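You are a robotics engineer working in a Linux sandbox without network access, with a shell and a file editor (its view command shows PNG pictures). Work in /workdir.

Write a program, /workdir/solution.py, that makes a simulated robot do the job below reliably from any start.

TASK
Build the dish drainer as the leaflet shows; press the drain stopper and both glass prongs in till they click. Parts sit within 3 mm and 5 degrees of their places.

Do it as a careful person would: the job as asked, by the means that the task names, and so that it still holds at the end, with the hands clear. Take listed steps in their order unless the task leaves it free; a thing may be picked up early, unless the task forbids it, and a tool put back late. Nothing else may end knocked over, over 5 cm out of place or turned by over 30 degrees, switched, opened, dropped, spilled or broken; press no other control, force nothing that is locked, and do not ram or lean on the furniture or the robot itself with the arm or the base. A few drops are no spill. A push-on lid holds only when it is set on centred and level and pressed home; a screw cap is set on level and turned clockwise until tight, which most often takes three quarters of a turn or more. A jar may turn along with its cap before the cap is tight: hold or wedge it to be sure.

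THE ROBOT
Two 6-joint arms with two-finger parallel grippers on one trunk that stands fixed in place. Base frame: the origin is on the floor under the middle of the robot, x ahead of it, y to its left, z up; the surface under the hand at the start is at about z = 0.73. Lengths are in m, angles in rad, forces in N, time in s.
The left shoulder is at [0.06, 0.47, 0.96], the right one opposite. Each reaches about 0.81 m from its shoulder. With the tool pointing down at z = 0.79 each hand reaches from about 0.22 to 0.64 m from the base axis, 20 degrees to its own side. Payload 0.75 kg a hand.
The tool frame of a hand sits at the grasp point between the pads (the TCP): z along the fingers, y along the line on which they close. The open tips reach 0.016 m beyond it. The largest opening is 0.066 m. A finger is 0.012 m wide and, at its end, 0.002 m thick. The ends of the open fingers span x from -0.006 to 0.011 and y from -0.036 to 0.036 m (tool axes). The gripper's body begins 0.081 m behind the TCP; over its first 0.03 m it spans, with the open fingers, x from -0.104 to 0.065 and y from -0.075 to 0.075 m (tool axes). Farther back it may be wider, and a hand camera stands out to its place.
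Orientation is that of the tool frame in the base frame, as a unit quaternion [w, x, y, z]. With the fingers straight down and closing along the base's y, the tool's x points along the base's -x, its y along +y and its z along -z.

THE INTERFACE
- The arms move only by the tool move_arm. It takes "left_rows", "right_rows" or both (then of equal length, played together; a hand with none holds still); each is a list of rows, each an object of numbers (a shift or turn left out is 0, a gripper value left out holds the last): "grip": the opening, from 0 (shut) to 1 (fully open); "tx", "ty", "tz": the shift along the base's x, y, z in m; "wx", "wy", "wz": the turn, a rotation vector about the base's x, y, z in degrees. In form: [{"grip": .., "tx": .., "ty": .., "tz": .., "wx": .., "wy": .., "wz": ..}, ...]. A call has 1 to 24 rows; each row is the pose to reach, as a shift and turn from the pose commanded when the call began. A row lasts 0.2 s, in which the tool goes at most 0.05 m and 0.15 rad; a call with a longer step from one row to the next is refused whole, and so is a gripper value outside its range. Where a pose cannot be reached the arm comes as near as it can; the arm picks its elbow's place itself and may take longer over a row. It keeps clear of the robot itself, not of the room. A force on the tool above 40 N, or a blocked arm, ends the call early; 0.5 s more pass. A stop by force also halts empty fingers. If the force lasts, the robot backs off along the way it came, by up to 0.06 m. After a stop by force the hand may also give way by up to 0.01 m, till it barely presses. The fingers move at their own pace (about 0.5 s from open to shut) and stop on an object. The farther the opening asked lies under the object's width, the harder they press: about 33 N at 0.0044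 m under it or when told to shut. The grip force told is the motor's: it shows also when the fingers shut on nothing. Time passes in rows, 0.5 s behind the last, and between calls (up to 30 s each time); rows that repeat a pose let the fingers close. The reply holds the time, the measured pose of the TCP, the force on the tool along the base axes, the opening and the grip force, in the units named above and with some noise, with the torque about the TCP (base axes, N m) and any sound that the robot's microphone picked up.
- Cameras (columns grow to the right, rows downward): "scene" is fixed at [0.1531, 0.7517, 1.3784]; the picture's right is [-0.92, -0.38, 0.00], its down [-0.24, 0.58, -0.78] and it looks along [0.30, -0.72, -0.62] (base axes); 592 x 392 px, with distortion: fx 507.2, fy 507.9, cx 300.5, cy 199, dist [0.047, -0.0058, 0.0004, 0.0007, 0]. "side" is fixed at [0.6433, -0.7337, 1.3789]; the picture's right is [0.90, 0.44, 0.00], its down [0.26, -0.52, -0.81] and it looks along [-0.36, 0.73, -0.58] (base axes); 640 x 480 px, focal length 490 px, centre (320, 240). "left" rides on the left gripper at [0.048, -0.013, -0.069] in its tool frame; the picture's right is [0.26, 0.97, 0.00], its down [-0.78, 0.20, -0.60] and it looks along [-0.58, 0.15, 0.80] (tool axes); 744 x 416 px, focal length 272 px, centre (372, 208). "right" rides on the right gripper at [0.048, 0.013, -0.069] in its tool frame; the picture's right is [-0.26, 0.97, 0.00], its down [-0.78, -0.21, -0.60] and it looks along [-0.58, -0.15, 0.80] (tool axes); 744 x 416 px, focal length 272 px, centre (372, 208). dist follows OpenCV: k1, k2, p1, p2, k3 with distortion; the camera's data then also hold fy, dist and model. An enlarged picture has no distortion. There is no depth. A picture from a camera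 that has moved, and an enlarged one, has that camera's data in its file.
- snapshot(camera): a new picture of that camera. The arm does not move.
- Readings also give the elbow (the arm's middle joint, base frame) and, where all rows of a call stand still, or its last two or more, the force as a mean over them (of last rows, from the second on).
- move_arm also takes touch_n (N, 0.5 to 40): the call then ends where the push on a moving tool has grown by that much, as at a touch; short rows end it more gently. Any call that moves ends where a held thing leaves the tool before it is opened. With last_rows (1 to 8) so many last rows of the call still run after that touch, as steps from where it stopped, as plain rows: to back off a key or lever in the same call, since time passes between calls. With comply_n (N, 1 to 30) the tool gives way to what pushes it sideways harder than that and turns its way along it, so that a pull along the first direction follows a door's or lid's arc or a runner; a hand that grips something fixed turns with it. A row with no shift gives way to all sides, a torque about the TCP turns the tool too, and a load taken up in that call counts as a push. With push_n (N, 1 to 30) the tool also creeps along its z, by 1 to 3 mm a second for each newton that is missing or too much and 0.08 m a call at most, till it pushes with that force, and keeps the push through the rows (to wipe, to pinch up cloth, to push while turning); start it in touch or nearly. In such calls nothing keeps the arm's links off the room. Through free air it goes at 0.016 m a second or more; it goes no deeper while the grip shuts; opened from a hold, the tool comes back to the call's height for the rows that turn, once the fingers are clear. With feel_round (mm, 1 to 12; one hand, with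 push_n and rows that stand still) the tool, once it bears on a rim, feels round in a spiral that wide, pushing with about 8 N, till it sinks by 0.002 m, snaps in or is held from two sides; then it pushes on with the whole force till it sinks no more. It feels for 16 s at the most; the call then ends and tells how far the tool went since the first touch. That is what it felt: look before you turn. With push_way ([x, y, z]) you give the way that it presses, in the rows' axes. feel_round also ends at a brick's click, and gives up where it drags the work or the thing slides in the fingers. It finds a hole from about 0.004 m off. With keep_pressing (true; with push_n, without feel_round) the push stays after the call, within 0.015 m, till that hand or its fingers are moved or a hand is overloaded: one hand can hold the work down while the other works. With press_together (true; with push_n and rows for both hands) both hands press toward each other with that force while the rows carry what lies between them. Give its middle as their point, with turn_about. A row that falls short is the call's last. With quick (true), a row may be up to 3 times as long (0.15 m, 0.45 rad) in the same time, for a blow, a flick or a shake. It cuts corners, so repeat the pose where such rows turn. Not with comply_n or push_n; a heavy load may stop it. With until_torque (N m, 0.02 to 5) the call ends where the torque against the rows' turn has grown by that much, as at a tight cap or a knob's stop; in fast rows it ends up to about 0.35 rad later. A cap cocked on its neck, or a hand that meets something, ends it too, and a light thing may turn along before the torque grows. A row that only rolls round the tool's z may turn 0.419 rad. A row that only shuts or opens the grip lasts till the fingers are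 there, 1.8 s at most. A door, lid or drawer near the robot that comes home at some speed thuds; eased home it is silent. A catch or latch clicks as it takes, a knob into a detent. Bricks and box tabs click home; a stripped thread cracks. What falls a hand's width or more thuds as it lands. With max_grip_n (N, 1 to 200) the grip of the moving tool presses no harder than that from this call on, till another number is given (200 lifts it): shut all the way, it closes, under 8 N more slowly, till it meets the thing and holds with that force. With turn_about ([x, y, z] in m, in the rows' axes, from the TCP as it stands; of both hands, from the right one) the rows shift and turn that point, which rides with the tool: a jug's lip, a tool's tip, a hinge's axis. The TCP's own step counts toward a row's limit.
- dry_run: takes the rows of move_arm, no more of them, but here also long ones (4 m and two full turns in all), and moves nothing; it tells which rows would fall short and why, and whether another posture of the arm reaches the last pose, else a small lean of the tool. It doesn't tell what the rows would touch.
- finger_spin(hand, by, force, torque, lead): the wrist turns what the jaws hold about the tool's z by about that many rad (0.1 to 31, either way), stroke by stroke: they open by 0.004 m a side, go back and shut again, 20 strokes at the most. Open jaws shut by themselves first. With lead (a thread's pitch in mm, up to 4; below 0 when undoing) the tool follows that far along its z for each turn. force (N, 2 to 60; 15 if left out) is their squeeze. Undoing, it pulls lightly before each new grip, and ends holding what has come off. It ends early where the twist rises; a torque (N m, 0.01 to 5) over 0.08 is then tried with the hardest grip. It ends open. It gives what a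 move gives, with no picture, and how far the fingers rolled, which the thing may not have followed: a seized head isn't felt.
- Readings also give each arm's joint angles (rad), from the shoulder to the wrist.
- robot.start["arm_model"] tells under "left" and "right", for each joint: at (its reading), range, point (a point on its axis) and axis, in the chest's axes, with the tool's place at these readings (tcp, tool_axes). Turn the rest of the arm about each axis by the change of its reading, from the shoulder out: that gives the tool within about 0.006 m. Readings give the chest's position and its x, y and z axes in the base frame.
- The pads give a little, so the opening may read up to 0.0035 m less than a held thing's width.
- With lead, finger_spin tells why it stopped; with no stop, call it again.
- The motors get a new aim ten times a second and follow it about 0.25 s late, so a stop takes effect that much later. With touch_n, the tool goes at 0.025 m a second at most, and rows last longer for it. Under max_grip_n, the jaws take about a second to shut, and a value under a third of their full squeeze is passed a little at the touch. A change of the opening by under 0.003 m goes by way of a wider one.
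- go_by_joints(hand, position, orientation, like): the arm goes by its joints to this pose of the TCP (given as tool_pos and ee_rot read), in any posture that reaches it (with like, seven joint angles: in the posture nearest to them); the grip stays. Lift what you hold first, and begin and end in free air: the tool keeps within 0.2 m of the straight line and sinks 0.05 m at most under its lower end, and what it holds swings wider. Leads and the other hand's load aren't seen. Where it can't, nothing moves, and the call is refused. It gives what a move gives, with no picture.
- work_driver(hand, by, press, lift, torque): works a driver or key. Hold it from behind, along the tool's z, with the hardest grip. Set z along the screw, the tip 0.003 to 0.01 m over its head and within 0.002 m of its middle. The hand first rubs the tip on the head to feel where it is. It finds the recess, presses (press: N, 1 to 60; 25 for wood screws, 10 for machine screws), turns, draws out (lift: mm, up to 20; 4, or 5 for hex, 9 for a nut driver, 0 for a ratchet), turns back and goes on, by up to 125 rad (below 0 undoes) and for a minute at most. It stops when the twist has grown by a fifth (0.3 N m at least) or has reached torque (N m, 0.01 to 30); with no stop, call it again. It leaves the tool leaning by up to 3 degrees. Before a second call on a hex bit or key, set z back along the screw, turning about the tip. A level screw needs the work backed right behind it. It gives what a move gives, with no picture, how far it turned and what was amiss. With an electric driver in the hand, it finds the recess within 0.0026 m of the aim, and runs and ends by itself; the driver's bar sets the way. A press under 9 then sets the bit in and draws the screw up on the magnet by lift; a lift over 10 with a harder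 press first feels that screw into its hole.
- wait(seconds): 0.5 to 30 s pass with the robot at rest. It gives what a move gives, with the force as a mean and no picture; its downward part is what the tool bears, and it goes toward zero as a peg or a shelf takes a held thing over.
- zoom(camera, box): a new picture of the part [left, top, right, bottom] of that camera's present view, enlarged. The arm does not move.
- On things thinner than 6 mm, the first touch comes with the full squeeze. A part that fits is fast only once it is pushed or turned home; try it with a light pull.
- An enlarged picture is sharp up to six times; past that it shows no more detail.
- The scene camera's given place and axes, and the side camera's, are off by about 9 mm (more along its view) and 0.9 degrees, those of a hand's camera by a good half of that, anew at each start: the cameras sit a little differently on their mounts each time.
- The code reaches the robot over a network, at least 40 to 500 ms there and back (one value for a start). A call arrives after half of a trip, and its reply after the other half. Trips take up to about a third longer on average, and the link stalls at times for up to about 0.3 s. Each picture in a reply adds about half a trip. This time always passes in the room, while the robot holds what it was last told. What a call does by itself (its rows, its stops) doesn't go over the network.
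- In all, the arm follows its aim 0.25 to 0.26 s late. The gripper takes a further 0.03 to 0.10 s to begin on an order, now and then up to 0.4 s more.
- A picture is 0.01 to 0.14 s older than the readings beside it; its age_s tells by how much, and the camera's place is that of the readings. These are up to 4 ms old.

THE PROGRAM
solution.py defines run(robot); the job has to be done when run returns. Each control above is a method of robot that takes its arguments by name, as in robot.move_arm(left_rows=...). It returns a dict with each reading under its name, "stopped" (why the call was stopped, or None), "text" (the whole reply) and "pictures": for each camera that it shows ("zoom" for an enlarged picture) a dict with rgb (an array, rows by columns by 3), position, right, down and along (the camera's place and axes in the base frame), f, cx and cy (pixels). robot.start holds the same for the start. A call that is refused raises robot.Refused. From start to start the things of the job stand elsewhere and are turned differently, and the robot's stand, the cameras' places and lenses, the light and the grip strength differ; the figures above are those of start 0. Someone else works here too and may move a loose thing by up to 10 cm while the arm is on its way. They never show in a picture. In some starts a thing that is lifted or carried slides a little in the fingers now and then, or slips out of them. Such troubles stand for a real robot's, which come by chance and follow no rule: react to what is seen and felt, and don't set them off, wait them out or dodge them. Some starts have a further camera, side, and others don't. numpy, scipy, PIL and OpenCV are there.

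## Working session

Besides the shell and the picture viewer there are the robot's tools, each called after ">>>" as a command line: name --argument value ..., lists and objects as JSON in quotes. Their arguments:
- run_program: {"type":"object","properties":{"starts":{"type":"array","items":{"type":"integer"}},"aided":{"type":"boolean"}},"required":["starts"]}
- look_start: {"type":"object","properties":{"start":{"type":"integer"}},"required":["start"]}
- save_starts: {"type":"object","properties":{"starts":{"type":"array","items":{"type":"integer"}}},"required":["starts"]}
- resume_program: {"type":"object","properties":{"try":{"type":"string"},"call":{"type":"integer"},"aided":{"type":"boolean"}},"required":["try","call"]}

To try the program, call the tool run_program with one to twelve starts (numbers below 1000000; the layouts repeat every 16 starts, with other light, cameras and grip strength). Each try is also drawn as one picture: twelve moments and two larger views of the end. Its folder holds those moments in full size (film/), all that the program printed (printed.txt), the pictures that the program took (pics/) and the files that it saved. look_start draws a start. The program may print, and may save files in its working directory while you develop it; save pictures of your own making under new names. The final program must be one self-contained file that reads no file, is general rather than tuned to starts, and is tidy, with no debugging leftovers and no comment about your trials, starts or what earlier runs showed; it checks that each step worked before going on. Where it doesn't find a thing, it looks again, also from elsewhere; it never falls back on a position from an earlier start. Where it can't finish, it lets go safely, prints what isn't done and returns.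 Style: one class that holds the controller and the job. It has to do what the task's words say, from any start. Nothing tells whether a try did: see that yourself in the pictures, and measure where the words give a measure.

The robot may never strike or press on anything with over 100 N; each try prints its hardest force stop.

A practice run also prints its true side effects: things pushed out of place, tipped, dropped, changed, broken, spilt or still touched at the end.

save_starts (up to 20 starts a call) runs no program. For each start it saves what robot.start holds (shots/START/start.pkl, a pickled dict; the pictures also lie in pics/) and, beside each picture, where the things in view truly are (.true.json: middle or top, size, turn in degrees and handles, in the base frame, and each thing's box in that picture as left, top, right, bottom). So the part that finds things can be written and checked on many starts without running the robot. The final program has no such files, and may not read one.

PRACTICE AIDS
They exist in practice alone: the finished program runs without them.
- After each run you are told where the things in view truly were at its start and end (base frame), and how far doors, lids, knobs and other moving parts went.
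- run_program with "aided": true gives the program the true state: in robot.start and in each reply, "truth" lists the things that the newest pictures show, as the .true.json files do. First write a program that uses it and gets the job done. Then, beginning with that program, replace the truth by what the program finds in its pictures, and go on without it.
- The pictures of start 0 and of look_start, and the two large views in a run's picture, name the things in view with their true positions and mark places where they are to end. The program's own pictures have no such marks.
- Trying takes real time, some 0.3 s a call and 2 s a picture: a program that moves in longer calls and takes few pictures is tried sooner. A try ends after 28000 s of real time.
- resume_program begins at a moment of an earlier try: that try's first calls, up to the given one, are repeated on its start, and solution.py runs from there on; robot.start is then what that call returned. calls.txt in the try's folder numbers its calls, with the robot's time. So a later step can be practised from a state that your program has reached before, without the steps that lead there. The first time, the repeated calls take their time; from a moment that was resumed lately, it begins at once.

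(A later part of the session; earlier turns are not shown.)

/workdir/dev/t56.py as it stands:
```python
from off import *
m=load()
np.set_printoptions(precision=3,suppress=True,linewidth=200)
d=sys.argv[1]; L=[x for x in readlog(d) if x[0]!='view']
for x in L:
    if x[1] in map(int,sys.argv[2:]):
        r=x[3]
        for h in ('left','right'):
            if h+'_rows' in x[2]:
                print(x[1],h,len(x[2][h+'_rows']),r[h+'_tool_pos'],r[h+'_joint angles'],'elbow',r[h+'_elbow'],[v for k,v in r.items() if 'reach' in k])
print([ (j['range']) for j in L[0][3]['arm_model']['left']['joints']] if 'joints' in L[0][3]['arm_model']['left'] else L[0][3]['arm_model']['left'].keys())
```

```bash
cd /workdir && cat src/d_move.py
```

```text
    # ------------------------------------------------------------ moving

    def joints_to(self, arm, T):
        """The joint readings at which the tool truly has the pose T, or comes nearest to it."""
        q = joints_for(arm.shoulder, T)
        for _ in range(3):
            read = T @ inverse(self.tool_chain(arm, q)[0]) @ forward(arm.shoulder, q)[0]
            q = joints_for(arm.shoulder, drawn_in(arm.shoulder, read, REACH))
        q[4] = min(q[4], WRIST_BEND)
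        return q

    def play(self, arm, commands, opening):
        """Plays up to 24 joint commands as rows. Returns what went amiss, and raises where a held part is gone."""
        grip = {} if opening is None else {'grip': float(np.clip(opening / OPENING, 0, 1))}
        origin = forward(arm.shoulder, arm.command)[0]
        steps = [gap(origin, forward(arm.shoulder, q)[0]) / [1, 1, 1, DEG, DEG, DEG] for q in commands]
        rows = [dict(zip(('tx', 'ty', 'tz', 'wx', 'wy', 'wz'), step.tolist()), **grip) for step in steps]
        try:
            reply = self.robot.move_arm(**{arm.name + '_rows': rows})
        except self.robot.Refused as refusal:
            return str(refusal)
        self.take_readings(reply)
        arm.command = commands[-1]
        trouble = reply['stopped'] or next((key for key in reply if 'out of reach' in key), '')
        if trouble:
            arm.command, arm.lead = arm.q, np.zeros(6)
        for hand in self.arms:
            if hand.held and (hand.opening < MM or 'left the tool' in trouble and hand is arm):
                kind = hand.held.kind
                self.lose(hand.held)
                raise RuntimeError('the %s slipped out of the fingers' % kind)
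        return trouble

    def send(self, arm, commands, opening):
        """Plays any number of joint commands, with more rows where they lie far apart. Raises where they fall short."""
        dense = [arm.command]
        for q in commands:
            step = gap(forward(arm.shoulder, dense[-1])[0], forward(arm.shoulder, q)[0])
            dense.extend(np.linspace(dense[-1], q, 2 + int(max(norm(step[:3]) / 0.045, norm(step[3:]) / 0.14)))[1:])
        for first in range(1, len(dense), 24):
            trouble = self.play(arm, dense[first:first + 24], opening)
            if trouble:
                raise RuntimeError(trouble)

    def follow(self, arm, waypoints, pace=0.035, opening=None, push=None):
        """Moves through joint waypoints at a pace per row, leading each joint by its friction.

        With push, the hand may touch something, and ends up pressing down with about that many newtons.
        """
        Q = np.array([arm.q, *waypoints])
        poses = [forward(arm.shoulder, q)[0] for q in Q]
        steps = np.array([gap(a, b) for a, b in zip(poses, poses[1:])])
        lengths = np.max([norm(steps[:, :3]), 0.28 * norm(steps[:, 3:]), 0.15 * np.abs(np.diff(Q, axis=0)).max(1)], 0)
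        clock = np.r_[0, np.cumsum(lengths / pace + 1e-9)]
        ticks = np.linspace(0, clock[-1], 2 + int(clock[-1]))
        path = np.array([np.interp(ticks, clock, joint) for joint in Q.T]).T
        commands = []
        for q, change in zip(path, np.diff(path, axis=0, append=path[-1:])):
            arm.lead = np.clip(arm.lead + 10 * change, -FRICTION_LAG, FRICTION_LAG)
            commands.append(q + arm.lead)
        if push:
            point = self.pose(arm.held or arm)[:3, 3]
            commands = list(commands - push * SOFTNESS * jacobian(arm.shoulder, arm.q, point)[2])
        far = int(lengths.sum() > 0.02)
        self.send(arm, commands + commands[-1:] * far, opening)
        if push is None:
            arm.command = arm.command + (1 if far else 0.6) * (arm.q + arm.lead - arm.command)

    def straight(self, arm, start, goal):
        step = gap(start, goal)
        shares = np.linspace(0, 1, 2 + int(norm(step[:3]) / 0.012))[1:]
        return [self.joints_to(arm, moved(start, share * step)) for share in shares]

    def line(self, arm, goal, pace=0.02, opening=None, push=None):
        self.follow(arm, self.straight(arm, self.pose(arm), goal), pace, opening, push)

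    def steer(self, arm, goal, slack=0.8 * DEG, push=None):
        """A small, exact move. Shoulder and elbow stick, so they are not reversed for a slight tilt."""
        step = self.joints_to(arm, goal) - arm.q
        J = jacobian(arm.shoulder, arm.q, self.pose(arm.held or arm)[:3, 3])
        weights, wanted, free = np.array([1, 1, 0.3, 0.03, 0.03, 0.1]), J @ step, np.ones(6)
        for joint in (2, 1):
            if step[joint] * arm.lead[joint] <= 0:
                fewer = free * (np.arange(6) != joint)
                trial = np.linalg.lstsq(weights[:, None] * J * fewer, weights * wanted, rcond=1e-9)[0]
                miss = J @ trial - wanted
                if norm(miss[3:]) < slack and abs(miss[2]) < 1.5 * MM:
                    step, free = trial, fewer
        self.follow(arm, [arm.q + step], 0.006, push=push)

    def relax(self, arm):
        """Takes all load off the joints, so that the hand stays put when it lets go."""
        arm.lead = np.zeros(6)
        self.play(arm, np.linspace(arm.command, arm.q, 3)[1:], None)

    def set_grip(self, arm, opening):
        """Works the fingers, once more if a stop may have halted them."""
        if self.play(arm, [arm.command], opening):
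            self.play(arm, [arm.command], opening)

    # ------------------------------------------------------------ keeping clear

    def balls(self, arm, q):
        """Balls in the base frame that cover an arm's hand, its forearm and what it holds."""
        T, _, places = forward(arm.shoulder, q)
        hand = self.carried_balls(arm)
        return np.vstack([np.c_[carry(T, hand[:, :3]), hand[:, 3]],
                          np.c_[np.linspace(places[2], places[3], 7), np.full(7, 0.045)]])

    def carried_balls(self, arm):
        balls = hand_balls(arm.opening, arm.side)
        if arm.held:
            corners = carry(self.in_hand(arm), arm.held.mesh.corners)
            balls = np.vstack([balls, np.c_[corners, np.full(8, 3 * MM)]])
        return balls

    def in_hand(self, arm):
        return inverse(self.pose(arm)) @ self.pose(arm.held)

    def solids(self, thing):
        """Boxes that cover a thing."""
        return boxes_on(self.pose(thing), HOOP_BOXES) if thing.kind == 'hoop' else [self.box(thing)]

    def obstacles(self, but=()):
        standing = [t for t in self.located() if not self.is_held(t) and not any(t is b for b in but)]
        return self.fixtures + [box for thing in standing for box in self.solids(thing)]

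    def trunk_for(self, arm, T):
        """The robot keeps its commands clear of its trunk: the box that this amounts to for a tool near T."""
        q = self.joints_to(arm, T)
        command = forward(arm.shoulder, q + FRICTION_LAG)[0]
        return self.tool_chain(arm, q)[0] @ inverse(command) @ TRUNK_BOX[0], TRUNK_BOX[1]

    def crowding(self, poses, balls, boxes, margin):
        """A cost for tool poses at which the hand's balls come near to boxes."""
        centres = carry(poses, balls[..., :3])
        room = np.min([box_distance(centres, box) for box in boxes], 0) - balls[..., 3]
        return tightness(room, margin).max(-1)

    def elbow_room(self, arm, waypoints, posture=None):
        """The least distance on a way to the other arm, as it stands or in another posture."""
        far = self.balls(self.other(arm), self.other(arm).q if posture is None else posture)
        near = np.vstack([self.balls(arm, q) for q in waypoints])
        return (cdist(near[:, :3], far[:, :3]) - near[:, 3:] - far[:, 3]).min()

    def route(self, arm, goal, descend=True):
        """Joint waypoints to a pose, or to a place over it. Long ways lead over the top of everything."""
        start, balls, boxes = self.pose(arm), self.carried_balls(arm), self.obstacles()
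        levels = [0.15, 0.2, 0.29] + [0, 0.1] * bool(norm((goal - start)[:2, 3]) < 0.1)
        options = []
        for level in TABLE + np.array(levels):
            up, over = (raised(T, max(level - (carry(T, balls[:, :3])[:, 2] - balls[:, 3]).min(), 0))
                        for T in (start, goal))
            up, over = (drawn_in(arm.shoulder, high, max(0.565, norm(wrist_of(low) - arm.shoulder)))
                        for high, low in ((up, start), (over, goal)))
            across = np.linspace(self.joints_to(arm, up), self.joints_to(arm, over), 16)
            poses = np.array([self.tool_chain(arm, q)[0] for q in across])
            options.append((self.crowding(poses, balls, boxes, 0.03).max() + 0.5 * level, level, up, over, across))
        _, _, up, over, across = min(options, key=lambda option: option[:2])
        return self.straight(arm, start, up) + list(across[1:]) + self.straight(arm, over, goal if descend else over)

    def travel(self, arm, goal, opening=None, descend=True):
        """Goes to a pose, after parking the other arm if that is in the way or would be hemmed in."""
        other, way = self.other(arm), self.route(arm, goal, descend)
        if self.elbow_room(arm, way) < 0.04 or self.elbow_room(other, self.way_out(other), way[-1]) < 0.015:
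            self.park(other)
            way = self.route(arm, goal, descend)
        self.follow(arm, way, 0.028 if arm.held else 0.04, opening)

    def approach(self, arm, *poses):
        """Brings the open hand to just short of the first of some poses, with the other arm clear of them all."""
        if self.elbow_room(arm, [self.joints_to(arm, T) for T in poses]) < 0.05:
            self.park(self.other(arm))
        try:
            self.travel(arm, poses[0] @ STANDOFF, OPENING)
        except RuntimeError:
            arm.failed.append(poses[0])
            raise

    def way_out(self, arm):
        return self.route(arm, frame((0.36, 0.42 * arm.side, 1.03), attitude(0, 0)))

    def back_away(self, arm):
        """Takes a short step away from the other arm."""
        start, balls = self.pose(arm), self.carried_balls(arm)
        poses = np.array([frame(0.05 * np.divide(d, norm(d))) @ start
                          for d in product((-1, 0, 1), (-1, 0, 1), (0, 1)) if any(d)])
        room = [self.elbow_room(arm, [self.joints_to(arm, T)]) for T in poses]
        cost = self.crowding(np.array([poses, (poses + start) / 2]), balls, self.obstacles(), 0.02).sum(0)
        self.line(arm, poses[np.argmin(cost + 0.1 * strain(arm.shoulder, poses) - 20 * np.array(room))])

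    def park(self, arm):
        """Takes an arm out to its own side. Where the arms hem each other in, the freer one goes first."""
        def room(arm):
            return self.elbow_room(arm, self.way_out(arm))

        other = self.other(arm)
        if room(arm) < 0.06 and not other.held and (arm.held or room(other) > room(arm)):
            self.park(other)
        for _ in range(5):
            if arm.held or room(arm) > 0.06:
                break
            self.back_away(arm)
        if room(arm) < 0.015:
            raise RuntimeError('the arms are in the way of each other')
        self.follow(arm, self.way_out(arm))

    def go_to_any(self, arm, poses):
        """Takes the open hand to the first of some poses that it can get to past the other arm, if there is one."""
        for T in poses:
            way = self.route(arm, T)
            if self.elbow_room(arm, way) > 0.03:
                if norm(way[-1] - arm.q) > 0.08:
                    self.follow(arm, way, 0.04, OPENING)
                return True
        return False

    def watch(self, arm, points, distance, tilt, avoid=(), unlike=()):
        """Brings a free hand to where its camera has a clear sight of the points.

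        It keeps away from the other arm and from that arm's postures in avoid, and from the poses in unlike.
        """
        sight = np.array([-0.37, 0.14 * arm.side, 0.92])
        distances = (0.17, 0.2, 0.24, 0.28, 0.33, 0.4, 0.5)
        choices = np.array(list(product(range(0, 360, 15), range(-30, 50, 15), distances)))
        poses = np.array([frame(points.mean(0), attitude(h, t)) @ frame(-d * sight - arm.camera.rel[:3, 3])
                          for h, t, d in choices])
        cost = strain(arm.shoulder, poses) + np.abs(choices[:, 1] - tilt) / 50 + 8 * np.abs(choices[:, 2] - distance)
        poses, cost = poses[cost < 6], cost[cost < 6]
        if not len(poses):
            return False
        balls, other = hand_balls(OPENING, arm.side), self.other(arm)
        far = np.vstack([self.balls(other, q) for q in [other.q, *avoid]])
        cost += self.crowding(poses, balls, self.obstacles(), 0.05) ** 2
        if other.held and other.held.kind == 'divider':
            # Seen on edge, as the carrier's camera sees it too, it would not show how it hangs.
            cost += 2 * np.maximum(1 - np.abs(poses[:, :3, :3] @ sight @ self.pose(other.held)[:3, 1]) / 0.55, 0)
        eyes = (poses @ arm.camera.rel)[:, None, :3, 3]
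        rays = points + np.linspace(0.06, 0.9, 22)[:, None, None, None] * (eyes - points)
        for thing in self.located():
            if not self.is_held(thing) and box_distance(points, self.box(thing)).min() > 0:
                hidden = (box_distance(rays, self.box(thing)) < 4 * MM).any(0).mean(1)
                cost += hidden * (0.5 if thing.kind == 'hoop' else 2)
        for k in np.argsort(cost)[:150]:
            room = (norm(carry(poses[k], balls[:, :3])[:, None] - far[:, :3]) - balls[:, 3:] - far[:, 3]).min()
            blocked = (norm(rays[:, k, :, None] - far[:, :3]) < far[:, 3]).any((0, 2)).mean()
            cost[k] += 10 * max(1 - room / 0.07, 0) ** 2 + 2 * blocked - 100
        for T in unlike:
            cost += 1.5 * np.exp(-(norm(((poses - T) @ arm.camera.rel)[:, :3, 3]) / 0.08) ** 2)
        best = poses[np.argsort(cost)[:12]]
        if self.go_to_any(arm, best):
            return True
        self.park(arm)
        return self.go_to_any(arm, best)
```

```bash
cd /workdir && cat src/e_plan.py; cd dev; python3 t56.py ../runs/032_start214 178 179 180 181 182 183 2>&1 | cut -c1-250
```

```text
    # ------------------------------------------------------------ planning

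    def waiting(self):
        return [seat for seat in self.seats if not seat.part]

    def fitted(self, kind):
        return [seat.part for seat in self.seats if seat.kind == kind and seat.part]

    def seat_pose(self, seat):
        """Where a seat is; those of the hoops and the divider go by the rails and the cup."""
        T = self.pose(seat.parent) @ seat.rel
        bearers = self.fitted({'hoop': 'rail', 'divider': 'cup'}.get(seat.kind)) if seat.parent is self.base else []
        if len(bearers) == 2:
            a, b = (carry(self.pose(rail), [(seat.rel - rail.rel)[:3, 3] * [1, 0, 0]])[0] for rail in bearers)
            return flat(*(a + b)[:2] / 2, T[2, 3], np.arctan2(a[0] - b[0], b[1] - a[1]))
        return self.pose(bearers[0]) @ inverse(bearers[0].rel) @ seat.rel if bearers else T

    def offset(self, part, seat):
        """How far a part's lower end is off the line of a seat, and how high over it."""
        rel = inverse(self.seat_pose(seat)) @ self.pose(part)
        swing = 0 if part.kind in ROUND else abs(rel[1, 0]) * part.mesh.half[:2].max()
        return norm(rel[:2, 3]) + swing, rel[2, 3]

    def engaged(self, part, seat):
        aside, height = self.offset(part, seat)
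        return aside < 0.012 and height < seat.depth + 5 * MM and self.pose(part)[2, 2] > 0.95

    def foot_heights(self, part, seat):
        return carry(inverse(self.seat_pose(seat)) @ self.pose(part), part.mesh.corners[::2])[:, 2]

    def entered(self, part, seat):
        """Whether a part is well into a seat. A rail is so as soon as it is on one of its pegs."""
        aside, height = self.offset(part, seat)
        if part.kind == 'rail':
            return aside < 0.012 and self.foot_heights(part, seat).min() < seat.depth - 6 * MM
        return aside < 4.5 * MM and height < seat.depth - 4 * MM

    def supply(self, kind):
        """The loose parts of a kind; one that is in a hand or half in a seat goes before the others."""
        loose = [part for part in self.located() if part.kind == kind and not part.seat]
        held = [part for part in loose if self.is_held(part)]
        begun = [part for part in loose for seat in self.seats
                 if seat.kind == kind and not seat.part and self.engaged(part, seat)]
        return held or begun[:1] or loose

    def room_costs(self, arm, holds, poses, boxes, part_box):
        """The cost of crowding for tool poses, given as a row for each hold."""
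        balls = grip_balls(holds, arm.side)[:, None]
        body = balls[0, 0][balls[0, 0, :, 2] < -0.072]
        return (self.crowding(poses, balls, boxes, 3 * MM + 0.6 * balls[..., 3])
                + self.crowding(poses, body, [self.box(self.base), part_box], 0.015))

    def mistrust(self, arm, poses):
        """A cost for tool poses like those at which the arm has failed."""
        return sum(1.5 * np.exp(-(apart(poses, failed) / 0.025) ** 2) for failed in arm.failed)

    def effort(self, arm, holds, poses, lift):
        """The cost of reaching tool poses, given as a row for each hold, and of lifting from them."""
        reach = np.maximum(strain(arm.shoulder, poses), strain(arm.shoulder, raised(poses, lift)))
        return holds.cost[:, None] + reach + self.mistrust(arm, poses)

    def pick_costs(self, arm, part):
        """The costs of taking a loose part, by hold, lean and spin."""
        holds = self.holds[part.kind]
        poses = self.pose(part) @ (holds.leans[:, None] @ holds.spins).reshape(-1, 4, 4) @ holds.tools[:, None]
        cost = self.effort(arm, holds, poses, 0.05) + 10 * (poses[..., 2, 2] > -0.5)
        boxes = self.obstacles(but=(part, self.base)) + boxes_on(self.pose(self.base), RIM_BOXES)
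        trunk = self.trunk_for(arm, poses.reshape(-1, 4, 4)[cost.argmin()])
        if cost.min() < 30:
            cost += self.room_costs(arm, holds, poses, boxes + [trunk], self.box(part))
            cost += self.crowding(poses @ STANDOFF, hand_balls(OPENING, arm.side), boxes, 4 * MM)
        else:
            cost += 1e4
        return cost.reshape(len(cost), len(holds.leans), -1) + holds.lean_cost[:, None]

    def put_costs(self, arm, holds, seat, shifts=((0, 0, 0),)):
        """The costs of setting a part into a seat, by shift of the seat, hold and spin."""
        T, model = self.seat_pose(seat), self.meshes[seat.kind]
        poses = T @ holds.spins @ holds.tools[:, None]
        room = self.room_costs(arm, holds, poses, self.obstacles(but=[self.base] + self.supply(seat.kind)),
                               (T @ frame(model.middle), model.half)) + 1e4 * ~holds.upright[:, None]
        return np.array([room + self.effort(arm, holds, frame(shift) @ poses, seat.lift) for shift in shifts])

    def present_hold(self, arm):
        """The hold that a hand has on its part, in the form of a table of holds."""
        holds, tool = self.holds[arm.held.kind], inverse(self.in_hand(arm))
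        nearest = [apart(holds.tools, tool).argmin()]
        return Record(tools=tool[None], spins=holds.spins, nearest=nearest[0], opening=holds.opening[nearest],
                      width=holds.width[nearest], cost=holds.cost[nearest], upright=holds.upright[nearest])

    def plan_for(self, arm, seat):
        """The cheapest way to set a part into a seat with the hold that the hand has on it."""
        hold = self.present_hold(arm)
        costs = self.put_costs(arm, hold, seat)
        return Record(arm=arm, part=arm.held, seat=seat, spin=hold.spins[costs.argmin()], cost=costs.min())

    def pass_costs(self, giver, given, kind):
        """By the giver's and the taker's hold: the cost of a change of hands, the taker's spin and the meeting."""
        holds, meetings = self.holds[kind], MEETINGS @ frame(-self.meshes[kind].middle)

        def hand(arm, table, spins):
            tools = (spins @ table.tools[:, None]).reshape(-1, 4, 4)
            poses, balls = meetings @ tools[:, None], grip_balls(table, arm.side).repeat(len(spins), 0)
            upturn = 5 * np.maximum(poses[..., 2, 2] + 0.2, 0) + 0.2 * (1 - meetings[:, 2, 2])
            return strain(arm.shoulder, poses) + upturn, carry(tools, balls[..., :3]), balls[0, :, 3]

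        spins = len(holds.spins)
        giving, own, radii = hand(giver, given, holds.spins[:1])
        taking, far, _ = hand(self.other(giver), holds, holds.spins)
        both = (radii[:, None] + radii)[:, None]
        costs, places = np.zeros((len(own), len(far))), np.zeros((len(own), len(far)), int)
        for k, centres in enumerate(own):
            room = cdist(centres, far.reshape(-1, 3)).reshape(len(radii), len(far), -1) - both
            total = giving[k] + taking
            costs[k] = total.min(1) + tightness((room / (3 * MM + 0.5 * both)).min((0, 2)), 1)
            places[k] = total.argmin(1)
        costs, places = costs.reshape(len(own), -1, spins), places.reshape(len(own), -1, spins)
        spin = costs.argmin(2)
        return (0.3 + given.cost[:, None] + holds.cost + costs.min(2), spin,
                meetings[np.take_along_axis(places, spin[..., None], 2)[..., 0]])

    def with_passes(self, kind, costs):
        """Costs by hand and hold, lowered wherever a change of hands or two come cheaper."""
        holds = self.holds[kind]
        if holds.passes is None:
            holds.passes = self.pass_costs(self.arms[0], holds, kind)[0]
        for _ in range(2):
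            costs = np.minimum(costs, [(holds.passes + costs[1]).min(1), (holds.passes.T + costs[0]).min(1)])
        return costs

    def costs_ahead(self, seat, shift=(0, 0, 0)):
        """By hand and hold, the cost of getting a held part into a seat."""
        holds = self.holds[seat.kind]
        return self.with_passes(seat.kind, [self.put_costs(arm, holds, seat, [shift])[0].min(1) for arm in self.arms])

    def fetch_costs(self, kind):
        """By hand and hold, the cost of getting hold of a part of a kind."""
        costs = np.full((2, len(self.holds[kind].tools)), 1e4)
        for part, (k, arm) in product(self.supply(kind), enumerate(self.arms)):
            if part is arm.held:
                costs[k, self.present_hold(arm).nearest] = 0
            elif not self.is_held(part):
                costs[k] = np.minimum(costs[k], self.pick_costs(arm, part).min((1, 2)))
        return self.with_passes(kind, costs)

    def seat_costs(self, seats, shifts=((0, 0, 0),)):
        """The costs of filling seats, by shift of the base and seat."""
        fetch = {kind: self.fetch_costs(kind) for kind in {seat.kind for seat in seats}}
        return np.min([[(self.put_costs(arm, self.holds[seat.kind], seat, shifts).min(2) + fetch[seat.kind][k]).min(1)
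                        for seat in seats] for k, arm in enumerate(self.arms)], 0).T

    def best_pick(self, seat, shift=(0, 0, 0)):
        """The part, the hand and the hold to begin with for a seat, leaving suitable parts for the seats like it."""
        parts, holds = self.supply(seat.kind), self.holds[seat.kind]
        seats = ([seat] + [s for s in self.waiting() if s.kind == seat.kind and s is not seat])[:len(parts)]
        ahead = np.array([self.costs_ahead(s, shift) for s in seats])
        picks = np.array([[self.pick_costs(arm, part) for arm in self.arms] for part in parts])
        picks[picks > picks.min((1, 2, 3, 4), keepdims=True) + 2] = np.inf
        total = picks + ahead[:, None, :, :, None, None]
        least = total.min((2, 3, 4, 5))
        least[1:] = 0.8 * np.minimum(least[1:], 5)
        choice = linear_sum_assignment(least)[1][0]
        if picks[choice].min() > 3 * self.HOPELESS:
            self.lose(parts[choice])
            raise RuntimeError('the %s cannot be got at' % seat.kind)
        hand, hold, lean, spin = np.unravel_index(total[0, choice].argmin(), picks.shape[1:])
        return Record(arm=self.arms[hand], part=parts[choice], hold=hold, spin=holds.spins[spin],
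                      tool=holds.leans[lean] @ holds.spins[spin] @ holds.tools[hold])

    def base_ways(self, but=()):
        """Shifts of the base that are free of the other things, each with the corner of its way."""
        T, half = self.box(self.base)
        others = [t for t in self.located() if t.parent is self.table and not any(t is b for b in [self.base, *but])]
        outline = np.array(list(product(np.linspace(-1, 1, 13), np.linspace(-1, 1, 7), [0])))
        points = np.reshape([carry(self.box(t)[0], outline * t.mesh.half) for t in others], (-1, 3))
        points[:, 2] = T[2, 3]
        margin = np.minimum(box_distance(points, (T, half)) - MM, 0.012)
        home = self.first_place[:3, 3] - self.pose(self.base)[:3, 3]
        ways = []
        for dx, dy in product(np.arange(-0.1, 0.001, 0.0125), np.arange(-0.15, 0.151, 0.015)):
            shift = (home + [dx, dy, 0]) * [1, 1, 0]
            for corner in (shift / 2, shift * [1, 0, 0], shift * [0, 1, 0]):
                stops = np.vstack([np.linspace(0, corner, 6), np.linspace(corner, shift, 6)])
                if norm(shift) > 0.02 and (box_distance(points - stops[:, None], (T, half)) > margin).all():
                    ways.append((corner, shift))
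                    break
        return ways

    def rim_hold(self, stops):
        """The cheapest pinch on the base's rim for sliding it by the given shifts: cost, arm and tool pose."""
        spots = ([(x, y, 0) for x in (-100, -50, 0, 50, 100) for y in (-103, 103)]
                 + [(x, y, 90) for x in (-158, 158) for y in (-60, 0, 60)])
        choices = [(x, y, h + turn, tilt) for (x, y, h), turn, tilt in product(spots, (0, 180), (-25, 0, 25))]
        tools = np.array([frame(np.array([x, y, 17]) * MM, attitude(h, t)) @ frame(-PAD) for x, y, h, t in choices])
        base, family, options = self.pose(self.base), self.family(self.base), []
        own = [self.box(t) for t in family[1:]] + [TABLE_BOX]
        lever = np.abs(np.cross((base @ tools)[:, :3, 3] - base[:3, 3], stops[-1] / norm(stops[-1]))[:, 2])
        holds = Record(cost=6 * lever + np.abs(choices)[:, 3] / 80)
        poses = np.array([frame(stop) for stop in [np.zeros(3), *stops]]) @ base @ tools[:, None]
        for arm in self.free_arms():
            balls = hand_balls(self.RIM_OPENING, arm.side)
            margin = 3 * MM + 0.6 * balls[:, 3]
            cost = self.effort(arm, holds, poses, 0) + self.crowding(poses, balls, self.obstacles(family), margin)
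            cost = cost.max(1) + self.crowding(poses[:, 0], balls, own, margin)
            options.append((cost.min(), arm, tools[cost.argmin()]))
        return min(options, key=lambda option: option[0])

    def best_slide(self, seat):
        """A slide of the base that eases this seat or the later ones, or None. The seat's part may be in its way."""
        free, parts = [(None, np.zeros(3))] + self.base_ways(), self.supply(seat.kind)
        ways = free + (self.base_ways(but=parts) if len(parts) == 1 and parts[0].parent is self.table else [])
        shifts, blocked = np.array([shift for _, shift in ways]), np.arange(len(ways)) >= len(free)
        later = [s for s in self.waiting() if s is not seat and (s.kind == seat.kind or len(self.fitted('rail')) == 2)]
        costs = self.seat_costs([seat] + later, shifts)
        total = costs[:, 0] + 0.5 * np.minimum(costs[:, 1:], 4).sum(1) + 2 * norm(shifts) + 0.5 * blocked
        for k in np.argsort(total)[:15]:
            if total[k] < total[0] - 0.4:
                cost, arm, tool = self.rim_hold(ways[k])
                if cost < 3:
                    return Record(arm=arm, tool=tool, stops=ways[k], blocked=blocked[k])
        return None

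178 left 1 [0.3156, -0.0067, 0.7542] [1.096, 0.911, 0.0, 1.159, -0.054, 1.056, -0.464] elbow [0.185, 0.227, 1.0969] []
179 left 9 [0.2746, 0.0136, 0.7542] [1.152, 0.794, 0.0, 1.395, -0.065, 0.935, -0.391] elbow [0.1641, 0.2359, 1.1279] []
180 left 9 [0.2492, 0.0318, 0.7571] [1.187, 0.707, 0.0, 1.56, -0.073, 0.84, -0.325] elbow [0.15, 0.247, 1.1489] []
181 left 2 [0.2492, 0.0317, 0.7571] [1.187, 0.709, 0.0, 1.559, -0.073, 0.841, -0.326] elbow [0.15, 0.247, 1.1489] []
182 left 1 [0.2494, 0.0315, 0.7572] [1.187, 0.709, 0.0, 1.559, -0.075, 0.841, -0.328] elbow [0.15, 0.247, 1.1489] []
183 left 8 [0.2495, 0.0302, 0.803] [1.189, 0.625, 0.0, 1.532, -0.075, 0.96, -0.326] elbow [0.143, 0.2618, 1.168] []
dict_keys(['at', 'range', 'point', 'axis', 'slides', 'tcp', 'tool_axes'])
```

```bash
cd /workdir && cat src/f_job.py
```

```text
    # ------------------------------------------------------------ looking for things

    def lookouts(self, places):
        views = []
        for (x, y, heading, tilt), arm in product(places, self.free_arms()):
            self.travel(arm, frame((x, y * arm.side, 1.07), attitude(heading * arm.side, tilt)), OPENING)
            views.append(self.snapshot(arm, blur=6))
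        return views

    def look_round(self, place, distance, tilt):
        """Views of a place from three sides."""
        arms = sorted(self.free_arms(), key=lambda arm: norm(arm.shoulder - place))
        views = []
        for arm in (arms[0], arms[0], arms[-1]):
            before = [self.pose(view.arm, view) for view in views]
            if not self.watch(arm, place[None], distance, tilt, unlike=before):
                arm = arms[0]
                self.watch(arm, place[None], distance, tilt, unlike=before)
            views.append(self.snapshot(arm, blur=4))
        return views

    def learn_errors(self, views):
        """Learns the arms' errors roughly, so that their views agree: on the holders, then from each one's base."""
        kit, doubt, sightings = self.missing(), self.P.copy(), []
        for holder in [thing for thing in kit if thing.kind in STOCK]:
            self.find(holder, views)
        for arm in self.arms:
            own = [view for view in views if view.arm is arm]
            if self.find(self.base, own):
                self.fit_all(own, [self.base])
                sightings.append((self.pose(self.base), self.chain(arm)[1]))
        for thing in kit:
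            thing.parent = None
        self.P, self.first_place = self.P + 0.2 * doubt, None
        if len(sightings) == 2:
            (Ta, Ga), (Tb, Gb) = sightings
            H, split = adjoint(inverse(Ta)) @ (Gb - Ga), gap(np.eye(4), inverse(Ta) @ Tb)
            if norm(split[:3]) < 0.15 and norm(split[3:]) < 25 * DEG:
                self.x = self.x - self.P @ H.T @ np.linalg.solve(H @ self.P @ H.T, split)

    def survey(self):
        """Calibrates the hand cameras on the fingers and looks for the whole kit."""
        views = [self.new_view(arm, self.robot.start['pictures'][arm.name], blur=8) for arm in self.arms]
        for view in views:
            self.calibrate(view)
        views += self.lookouts(LOOKOUTS[0])
        self.learn_errors(views)
        views += self.lookouts(LOOKOUTS[1])
        for thing in self.missing():
            self.find(thing, views)

    def lose(self, thing):
        """Gives up a thing's place; it is searched for before anything else is done."""
        if self.is_held(thing):
            thing.parent.held = None
        if thing.seat:
            thing.seat.part = thing.seat = None
        thing.lost_at = np.minimum(self.box(thing)[0][:3, 3], [np.inf, np.inf, TABLE + 0.05])
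        self.put(thing, None, self.pose(thing), np.zeros(6))

    def search(self, thing):
        """Looks for a thing round where it was last seen, and then all over the table."""
        place, thing.lost_at = thing.lost_at, None
        if place is None or not self.find(thing, self.look_round(place, 0.33, -5), place):
            if not any(self.find(thing, self.lookouts(places)) for places in LOOKOUTS):
                raise RuntimeError('the %s is not in sight' % thing.kind)
        # Which way up a fallen part lies shows only from close by.
        if thing.handled and thing.kind in TELLTALE:
            self.lose(thing)
            self.find(thing, self.look_round(thing.lost_at, 0.16 + thing.mesh.half.max(), 0), thing.lost_at)

    def missing(self):
        return [thing for thing in self.things if not thing.parent]

    def wanted(self):
        """The things to be searched for before the job can go on."""
        missing = self.missing()
        urgent = [thing for thing in missing if thing is self.base or thing.lost_at is not None]
        lacking = [seat.kind for seat in self.waiting()[:1] if not self.supply(seat.kind)]
        return urgent or [thing for thing in missing if any(member.kind in lacking for member in self.family(thing))]

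    def confirm(self, thing, views, shift):
        """Measures a thing again, allowing for a small shift of what it stands on. Raises where it is not there."""
        root = self.root(thing)
        if self.is_held(root):
            return self.measure_held(root.parent, views)
        self.loosen(root.slot, self.slide_sd(self.pose(root), shift, min(shift / root.mesh.half.max(), 3 * DEG)))
        # What is fitted first may catch on wrong edges and mislead the rest, so a poor fit is tried in reverse.
        before, outcomes = (self.x, self.P), []
        for order in (1, -1):
            self.x, self.P = map(np.copy, before)
            outcomes.append((self.fit_all(views[::order], self.family(root)[::order]), self.x, self.P))
            if outcomes[0][0] > 0.66:
                break
        support, self.x, self.P = max(outcomes, key=lambda outcome: outcome[0])
        strayed = thing is not root and self.fit_all(views, [thing]) < 0.3 and self.fit_all(views, [root]) > 0.5
        if strayed or support < 0.5:
            missing = thing if strayed else root
            self.lose(missing)
            raise RuntimeError('the %s is not where it was' % missing.kind)

    def loosen_in_hand(self, arm, sd):
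        """Adds uncertainty to a held part's place, in mm and degrees about the pads."""
        self.loosen(arm.held.slot, sd * np.repeat([MM, DEG], 3), about=inverse(self.in_hand(arm)) @ frame(PAD))

    def measure_held(self, arm, views):
        """Measures how a part sits in the fingers, allowing for more and more of a slip."""
        for sd in ([1.5, 0.1, 1.5, 0.2, 1.5, 0.2], [4, 1, 4, 3, 8, 2], [6, 1, 6, 3, 15, 2]):
            self.loosen_in_hand(arm, sd)
            if self.fit_all(views, [arm.held]) > 0.42:
                return
        raise RuntimeError('the %s is not seen in the hand' % arm.held.kind)

    def barely_held(self, arm):
        """Whether the held part has slid down to the very tips of the fingers."""
        return box_distance(carry(self.pose(arm), [PAD])[0], self.box(arm.held)) > 4.5 * MM

    # ------------------------------------------------------------ taking

    def grasp(self, arm, thing, tool, opening, width):
        """From just short of a tool pose given in a thing's axes, goes there by sight and shuts the fingers."""
        def short_of(distance):
            return self.pose(thing) @ tool @ frame((0, 0, -distance))

        def miss():
            return np.abs(carry(inverse(short_of(0)) @ self.pose(arm), [PAD])[0] - PAD)

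        goal = short_of(0)
        try:
            self.confirm(thing, [self.snapshot(arm)], 3 * MM)
            self.line(arm, short_of(0.028), opening=opening)
            self.confirm(thing, [self.snapshot(arm)], MM)
            for distance in (0.022, 0.019, 0.017):
                self.steer(arm, short_of(distance))
                if miss()[1] < 0.2 * (opening - width):
                    break
            thing.handled = True
            self.line(arm, short_of(0.007), 0.008)
            self.steer(arm, short_of(0))
            if miss().max() > 2.5 * MM:
                self.steer(arm, short_of(0))
            if miss().max() > 5 * MM:
                raise RuntimeError('the fingers do not get to the %s' % thing.kind)
            self.relax(arm)
            self.set_grip(arm, 0)
            if not -3.8 * MM < arm.opening - width < 4 * MM or arm.opening < MM:
                if not self.is_held(thing):
                    self.lose(thing)
                raise RuntimeError('the fingers missed the %s' % thing.kind)
        except RuntimeError:
            arm.failed.append(goal)
            self.withdraw(arm, max(opening, arm.opening))
            raise

    def withdraw(self, arm, opening):
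        self.relax(arm)
        self.set_grip(arm, opening)
        self.line(arm, self.pose(arm) @ frame((0, 0, -0.05)), 0.01)

    def take(self, grip):
        """Grasps a part, which rides on that hand from then on."""
        arm, part, holds = grip.arm, grip.part, self.holds[grip.part.kind]
        self.grasp(arm, part, grip.tool, holds.opening[grip.hold], holds.width[grip.hold])
        part.home = part.home or new_seat(part.kind, self.table, inverse(self.pose(self.table)) @ self.pose(part), 0)
        # The pads centre the part and more or less square it; it keeps its place and turn along them.
        pads = holds.tools[grip.hold] @ frame(PAD)
        offset = gap(frame(PAD), inverse(self.pose(arm)) @ self.pose(part) @ grip.spin @ pads)
        self.put(part, arm, moved(frame(PAD), offset * [1, 0, 1, 0.3, 1, 0.3]) @ inverse(pads), np.zeros(6))
        arm.held, arm.tool, self.other(arm).held = part, holds.tools[grip.hold], None
        roll, _, yaw = np.abs(offset[3:]) / DEG
        self.loosen_in_hand(arm, [1, 0.5, 1 + 0.1 * roll, 0.8 + 0.5 * roll, 1, 0.8 + 0.5 * yaw])

    def lift(self, arm):
        """Lifts the held part straight up, clear of what it stands in."""
        corners, boxes = carry(self.pose(arm.held), arm.held.mesh.corners), self.obstacles()[len(self.fixtures):]
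        clear = [height for height in np.arange(0.05, 0.12, 0.01)
                 if all(box_distance(corners + [0, 0, height], box).min() > 8 * MM for box in boxes)]
        self.line(arm, raised(self.pose(arm), min(clear, default=0.12)), 0.007)

    def pick(self, grip, seat):
        self.approach(grip.arm, self.pose(grip.part) @ grip.tool)
        self.take(grip)
        grip.part.tries = 0
        if not self.engaged(grip.part, seat):
            self.lift(grip.arm)

    def change_hands(self, grip, meeting):
        """Passes a part to the grip's hand, in mid-air at the pose meeting."""
        taker, giver = grip.arm, self.other(grip.arm)
        moves = [(giver, meeting @ inverse(self.in_hand(giver)), None),
                 (taker, meeting @ grip.tool @ STANDOFF, OPENING)]
        for arm, goal, opening in moves[::-1]:
            self.travel(arm, frame((0, 0.08 * arm.side, 0)) @ goal, opening)
        for arm, goal, _ in moves:
            self.line(arm, goal)
        self.measure_held(giver, [self.snapshot(giver)])
        opening = self.present_hold(giver).opening[0]
        self.take(grip)
        self.withdraw(giver, opening)
        for arm in (giver, taker):
            self.line(arm, frame((0, 0.08 * arm.side, 0)) @ self.pose(arm))

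    def slide_base(self, slide):
        """Pinches the base's rim and draws the base over the table."""
        arm = slide.arm
        if self.other(arm).held:
            self.park(self.other(arm))
        self.approach(arm, *(frame(stop) @ self.pose(self.base) @ slide.tool for stop in [(0, 0, 0), *slide.stops]))
        self.grasp(arm, self.base, slide.tool, self.RIM_OPENING, 3 * MM)
        start = self.pose(arm)
        with suppress(RuntimeError):
            for stop in slide.stops:
                self.line(arm, frame(stop) @ start, 0.008, push=0)
        self.base.rel = frame((self.pose(arm) - start)[:3, 3] * [1, 1, 0]) @ self.base.rel
        self.withdraw(arm, self.RIM_OPENING)
        self.line(arm, self.pose(arm) @ frame((0, 0, -0.07)), opening=OPENING)
        self.confirm(self.base, [self.snapshot(arm)], 8 * MM)

    # ------------------------------------------------------------ fitting

    def tool_over(self, plan, height):
        """The tool pose that has the held part so high over its seat."""
        return raised(self.seat_pose(plan.seat), height) @ plan.spin @ inverse(self.in_hand(plan.arm))

    def sights(self, seat, *heights):
        """The corners of a seat's part at some heights over it."""
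        return np.vstack([carry(raised(self.seat_pose(seat), h), self.meshes[seat.kind].corners) for h in heights])

    def post_watcher(self, plan, unlike=()):
        feet = self.sights(plan.seat, plan.seat.depth + 4 * MM)[::2]
        way = [self.joints_to(plan.arm, self.tool_over(plan, h)) for h in (0, plan.seat.depth, plan.seat.depth + 0.06)]
        self.watch(self.other(plan.arm), feet, 0.2, 25, way, unlike)

    def inspect(self, plan, first=False):
        """Measures the held part against its seat with both cameras."""
        seat, watcher = plan.seat, self.other(plan.arm)
        points = self.sights(seat, self.offset(plan.part, seat)[1], max(seat.depth - 0.03, 0))
        points = np.vstack([points + 0.012, points - 0.012])
        views = [self.snapshot(watcher) if first else self.close_up(watcher, points), self.snapshot(plan.arm)]
        if seat.parent is not self.table:
            self.confirm(seat.parent, views, 3 * MM if first else 0.5 * MM)
        if seat.kind == 'divider' and seat.parent is self.base and self.fit_all(views, self.fitted('cup')) < 0.4:
            self.verify(*self.fitted('cup'), views)
            raise RuntimeError('the cup has shifted')
        self.measure_held(plan.arm, views[::-1])
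        if self.plan_for(plan.arm, seat).cost > self.HOPELESS:
            raise RuntimeError('the %s cannot be set down as it is held' % seat.kind)

    def lower(self, plan, height):
        """Comes down over the seat in steps that keep the joints turning one way, correcting as it goes."""
        for _ in range(5):
            aside, now = self.offset(plan.part, plan.seat)
            if now < height + 1.5 * MM and (aside < MM or now < height - 0.5 * MM):
                break
            step = np.clip(0.6 * (now - height), 3 * MM, 0.02)
            self.steer(plan.arm, self.tool_over(plan, min(max(now - step, height), now - MM)),
                       0.4 * DEG if now > plan.seat.depth + 8 * MM else DEG)

    def sink(self, plan):
        """Pushes the part down its seat, harder where it sticks. Tells whether it got home."""
        part, seat, push = plan.part, plan.seat, 0.0
        clicks = seat.kind in ROUND and seat.parent is self.base
        most_at_mouth, most_inside = (6, 24) if clicks else (2, 12)
        seen_down = self.offset(part, seat)[1] < 1.5 * MM
        # A divider that misses its slot swings in the fingers instead of stopping the hand, so it must be seen in.
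        in_doubt = seat.kind == 'divider'
        for _ in range(40):
            if in_doubt and self.offset(part, seat)[1] < seat.depth - 7 * MM:
                self.inspect(plan)
                if not self.entered(part, seat):
                    break
                in_doubt = False
            aside, height = self.offset(part, seat)
            if aside > 4.5 * MM and self.foot_heights(part, seat).min() > seat.depth - 4 * MM:
                break
            step = 3.5 * MM if in_doubt or height > seat.depth - 3 * MM else np.clip(height / 3, 4 * MM, 0.012)
            self.steer(plan.arm, self.tool_over(plan, max(height - step, -2 * MM)), push=push)
            now = self.offset(part, seat)[1]
            if clicks and ('click' in self.heard or 'snap' in self.heard):
                return True
            if height - now > MM:
                push /= 2
                continue
            if now < 2 * MM and (not clicks or seen_down and push >= 12):
                return True
            inside = now < seat.depth - (5 * MM if in_doubt else 2 * MM)
            push += 4 if inside else 2
            if push > (most_inside if inside else most_at_mouth):
                break
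        return False

    def place(self, plan):
        """Sets the held part into its seat, watched from another side at each attempt. Tells whether it got home."""
        arm, part, seat = plan.arm, plan.part, plan.seat
        self.heard, away, posts = '', not self.engaged(part, seat), []
        if away:
            self.travel(arm, self.tool_over(plan, seat.depth + 0.03), descend=False)
        for attempt in range(4):
            self.post_watcher(plan, posts)
            posts.append(self.pose(self.other(arm)))
            self.inspect(plan, first=True)
            if away and not attempt:
                self.line(arm, self.tool_over(plan, seat.depth + 0.03))
            elif not self.entered(part, seat):
                self.line(arm, raised(self.pose(arm), seat.depth + 0.022 - self.offset(part, seat)[1]), 0.007)
            for height in (0.014, 0.006):
                self.lower(plan, seat.depth + height)
                self.inspect(plan)
            self.lower(plan, seat.depth + 0.002)
            if self.sink(plan):
                return True
            self.relax(arm)
        self.inspect(plan)
        return False

    def lean(self, hoop):
        """How far the top of a fitted hoop is out of the upright plane of its seat."""
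        return abs(carry(inverse(self.seat_pose(hoop.seat)) @ self.pose(hoop), [HOOP_TOP])[0, 0])

    def wiggle(self, arm, seat):
        """Twists a gripped hoop to and fro. The rails shift on their pegs, and their holes' walls right all hoops."""
        axis = self.seat_pose(seat)
        start = inverse(axis) @ self.pose(arm)
        start[0, 3] -= carry(start, [PAD])[0, 0]
        for angle in (-3.5, 3.5):
            self.line(arm, axis @ flat(yaw=angle * DEG) @ start, 0.005, push=0)
        self.steer(arm, axis @ flat(yaw=3 * DEG) @ start, push=0)

    def let_go(self, arm, bearer):
        opening = self.present_hold(arm).opening[0]
        self.hand_over(arm.held, bearer, [0.7 * MM] * 3 + [DEG] * 3)
        arm.held = None
        self.withdraw(arm, opening)

    def install(self, plan):
        arm, part, seat = plan.arm, plan.part, plan.seat
        home = self.place(plan)
        if not home:
            arm.failed.append(self.tool_over(plan, 0))
        elif part.kind == 'hoop':
            self.wiggle(arm, seat)
            self.loosen(part.slot, [0, 0, 0, 0, 0, 2 * DEG])
        # A part that sticks half way is let go, as pulling it out would take other parts along.
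        if home or self.entered(part, seat):
            self.let_go(arm, self.base)
            views = [self.close_up(self.other(arm), self.sights(seat, -0.02, 0.02)), self.snapshot(arm)]
            self.confirm(self.base, views, MM)
            if not self.shows(part, views):
                self.lose(part)
            elif self.sits(part, seat) and (home or part.kind not in ROUND):
                seat.fills += 1
                return self.settle(part, seat)
        else:
            self.lift(arm)
        raise RuntimeError('the %s is not home' % part.kind)

    def shows(self, part, views):
        """Measures a part on its own and tells whether it is there."""
        self.loosen(part.slot, [MM] * 3 + [DEG] * 3)
        return self.fit_all(views, [part]) > 0.3

    def sits(self, part, seat):
        aside, height = self.offset(part, seat)
        return aside < 5 * MM and height < 3 * MM and self.foot_heights(part, seat).max() < 5 * MM

    def verify(self, part, views):
        """Makes sure that a fitted part is in its seat, from close by if the views leave doubt. Raises if not."""
        if self.shows(part, views) and self.sits(part, part.seat):
            return
        views = self.look_round(self.box(part)[0][:3, 3], 0.2, 10)
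        if not self.clearest(views, part):
            raise RuntimeError('the %s is hidden from view' % part.kind)
        self.confirm(self.base, views, MM)
        if not (self.shows(part, views) and self.sits(part, part.seat)):
            self.lose(part)
            raise RuntimeError('the %s is out of its seat' % part.kind)

    def settle(self, part, seat):
        """Records that a part sits in a seat."""
        wobble = 1.5 if seat.kind in ROUND + ('divider',) else 0.2
        self.put(part, self.base, seat.rel, np.r_[[0.4 * MM] * 3, wobble * DEG, wobble * DEG, 0.5 * DEG])
        part.seat, seat.part = seat, part

    def deliver(self, arm, seat):
        """Sets the held part into a seat, or passes it to the other hand if that comes cheaper."""
        plan, holds, taker = self.plan_for(arm, seat), self.holds[seat.kind], self.other(arm)
        costs, spins, meetings = (table[0] for table in self.pass_costs(arm, self.present_hold(arm), seat.kind))
        spins = holds.spins[spins]
        tools = spins @ holds.tools
        costs = costs + self.costs_ahead(seat)[int(taker is self.arms[1])] + self.mistrust(taker, meetings @ tools)
        plan.part.tries += 1
        if plan.part.tries > 5 or min(plan.cost, costs.min() - 5) > self.HOPELESS:
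            self.put_back(arm)
        elif plan.cost < self.HOPELESS and (plan.cost < costs.min() or self.engaged(plan.part, seat)):
            self.install(plan)
        else:
            if self.engaged(plan.part, seat):
                self.lift(arm)
            k = costs.argmin()
            self.change_hands(Record(arm=taker, part=plan.part, hold=k, spin=spins[k], tool=tools[k]), meetings[k])

    def put_back(self, arm):
        """Sets the held part down where it came from, by sight if that can be done. One that is in a seat stays."""
        part, home = arm.held, arm.held.home
        for seat in self.waiting():
            if seat.kind == part.kind and self.entered(part, seat):
                return self.let_go(arm, self.base)
        plan = self.plan_for(arm, home)
        try:
            self.place(plan)
        except RuntimeError:
            if not arm.held:
                raise
            with suppress(RuntimeError):
                self.line(arm, raised(self.seat_pose(home), home.depth + 3 * MM) @ plan.spin @ arm.tool, 0.007)
        if arm.held:
            self.let_go(arm, home.parent)
            self.lose(part)

    # ------------------------------------------------------------ the job

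    def next_seat(self, kind):
        """The seat to fill next with a part of a kind, and the cost of doing so."""
        seats = [seat for seat in self.waiting() if seat.kind == kind]
        seats = [seat for seat in seats if self.engaged(self.supply(kind)[0], seat)] or seats
        if kind == 'hoop':
            # Hoops go in from their holder's side, so that none has to pass between two others.
            side = np.sign(self.pose(self.supply(kind)[0].home.parent)[1, 3])
            seats = [max(seats, key=lambda seat: side * self.seat_pose(seat)[1, 3])]
        costs = self.seat_costs(seats)[0]
        return seats[costs.argmin()], costs.min()

    def advance(self):
        """Takes one step toward the finished drainer from whatever state things are in."""
        if self.wanted():
            return self.search(self.wanted()[0])
        if not self.waiting():
            return self.review()
        kind = self.waiting()[0].kind
        arm = next((arm for arm in self.arms if arm.held), None)
        if arm:
            with suppress(RuntimeError):
                self.measure_held(arm, [self.snapshot(arm)])
            if arm.held.kind != kind:
                return self.put_back(arm)
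        seat, cost = self.next_seat(kind)
        if arm and self.barely_held(arm) and not self.engaged(arm.held, seat):
            return self.put_back(arm)
        # A slide shakes the hoops, so the base is best brought to its last place before them.
        before_hoops = kind == 'hoop' and not (self.fitted('hoop') or arm or seat.slides)
        bearable = self.EASY if seat.slides < self.SLIDES else self.HOPELESS
        slide = (before_hoops or cost > bearable) and self.best_slide(seat)
        if slide and slide.blocked:
            self.pick(self.best_pick(seat, slide.stops[-1]), seat)
        elif slide:
            seat.slides += 1
            self.slide_base(slide)
        elif arm:
            self.deliver(arm, seat)
        else:
            self.pick(self.best_pick(seat), seat)

    def right_hoop(self, hoops):
        """Wiggles the one of some fitted hoops that is easiest to get at."""
        holds, choices = self.holds['hoop'], list(product(self.arms, hoops))
        costs = np.array([self.pick_costs(arm, hoop)[:, 0] for arm, hoop in choices]) + 1e4 * ~holds.upright[:, None]
        choice, hold, spin = np.unravel_index(costs.argmin(), costs.shape)
        (arm, hoop), tool = choices[choice], holds.spins[spin] @ holds.tools[hold]
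        opening = holds.width[hold] + 9 * MM
        self.approach(arm, self.pose(hoop) @ tool)
        self.grasp(arm, hoop, tool, opening, holds.width[hold])
        try:
            self.steer(arm, self.seat_pose(hoop.seat) @ tool, push=0)
            self.wiggle(arm, hoop.seat)
        finally:
            self.withdraw(arm, opening)

    def review(self):
        """Looks the drainer over: opens the seat of a part that is out of place, and rights hoops that lean."""
        overview = self.look_round(raised(self.pose(self.base), 0.05)[:3, 3], 0.3, 0)
        self.confirm(self.base, overview, 3 * MM)
        leaning = [hoop for hoop in self.fitted('hoop') if self.lean(hoop) > 3 * MM]
        for seat in self.seats:
            self.verify(seat.part, overview)
        self.reviews += 1
        self.finished = not leaning or self.reviews >= self.REVIEWS
        if not self.finished:
            self.right_hoop(leaning)
        elif leaning:
            print('All parts are in, but a hoop still leans.')

    def build(self):
        with suppress(RuntimeError):
            self.survey()
        progress, patience = 0, self.PATIENCE
        while patience and not self.finished:
            try:
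                self.advance()
            except RuntimeError as trouble:
                print('Setback:', trouble)
                if 'reach' in str(trouble):
                    with suppress(RuntimeError):
                        self.park(self.random.choice(self.free_arms()))
            before, progress = progress, sum(min(seat.fills, self.FILLS) for seat in self.seats)
            patience = self.PATIENCE if progress > before else patience - 1
        for arm in self.arms:
            with suppress(RuntimeError):
                if arm.held:
                    self.put_back(arm)
        for arm in self.arms:
            with suppress(RuntimeError):
                self.park(arm)
        if self.waiting():
            print('Not fitted:', ', '.join(seat.kind for seat in self.waiting()))
        elif not self.finished:
            print('All parts went in, but the finished drainer could not be checked.')


def run(robot):
    DrainerBuilder(robot).build()
```

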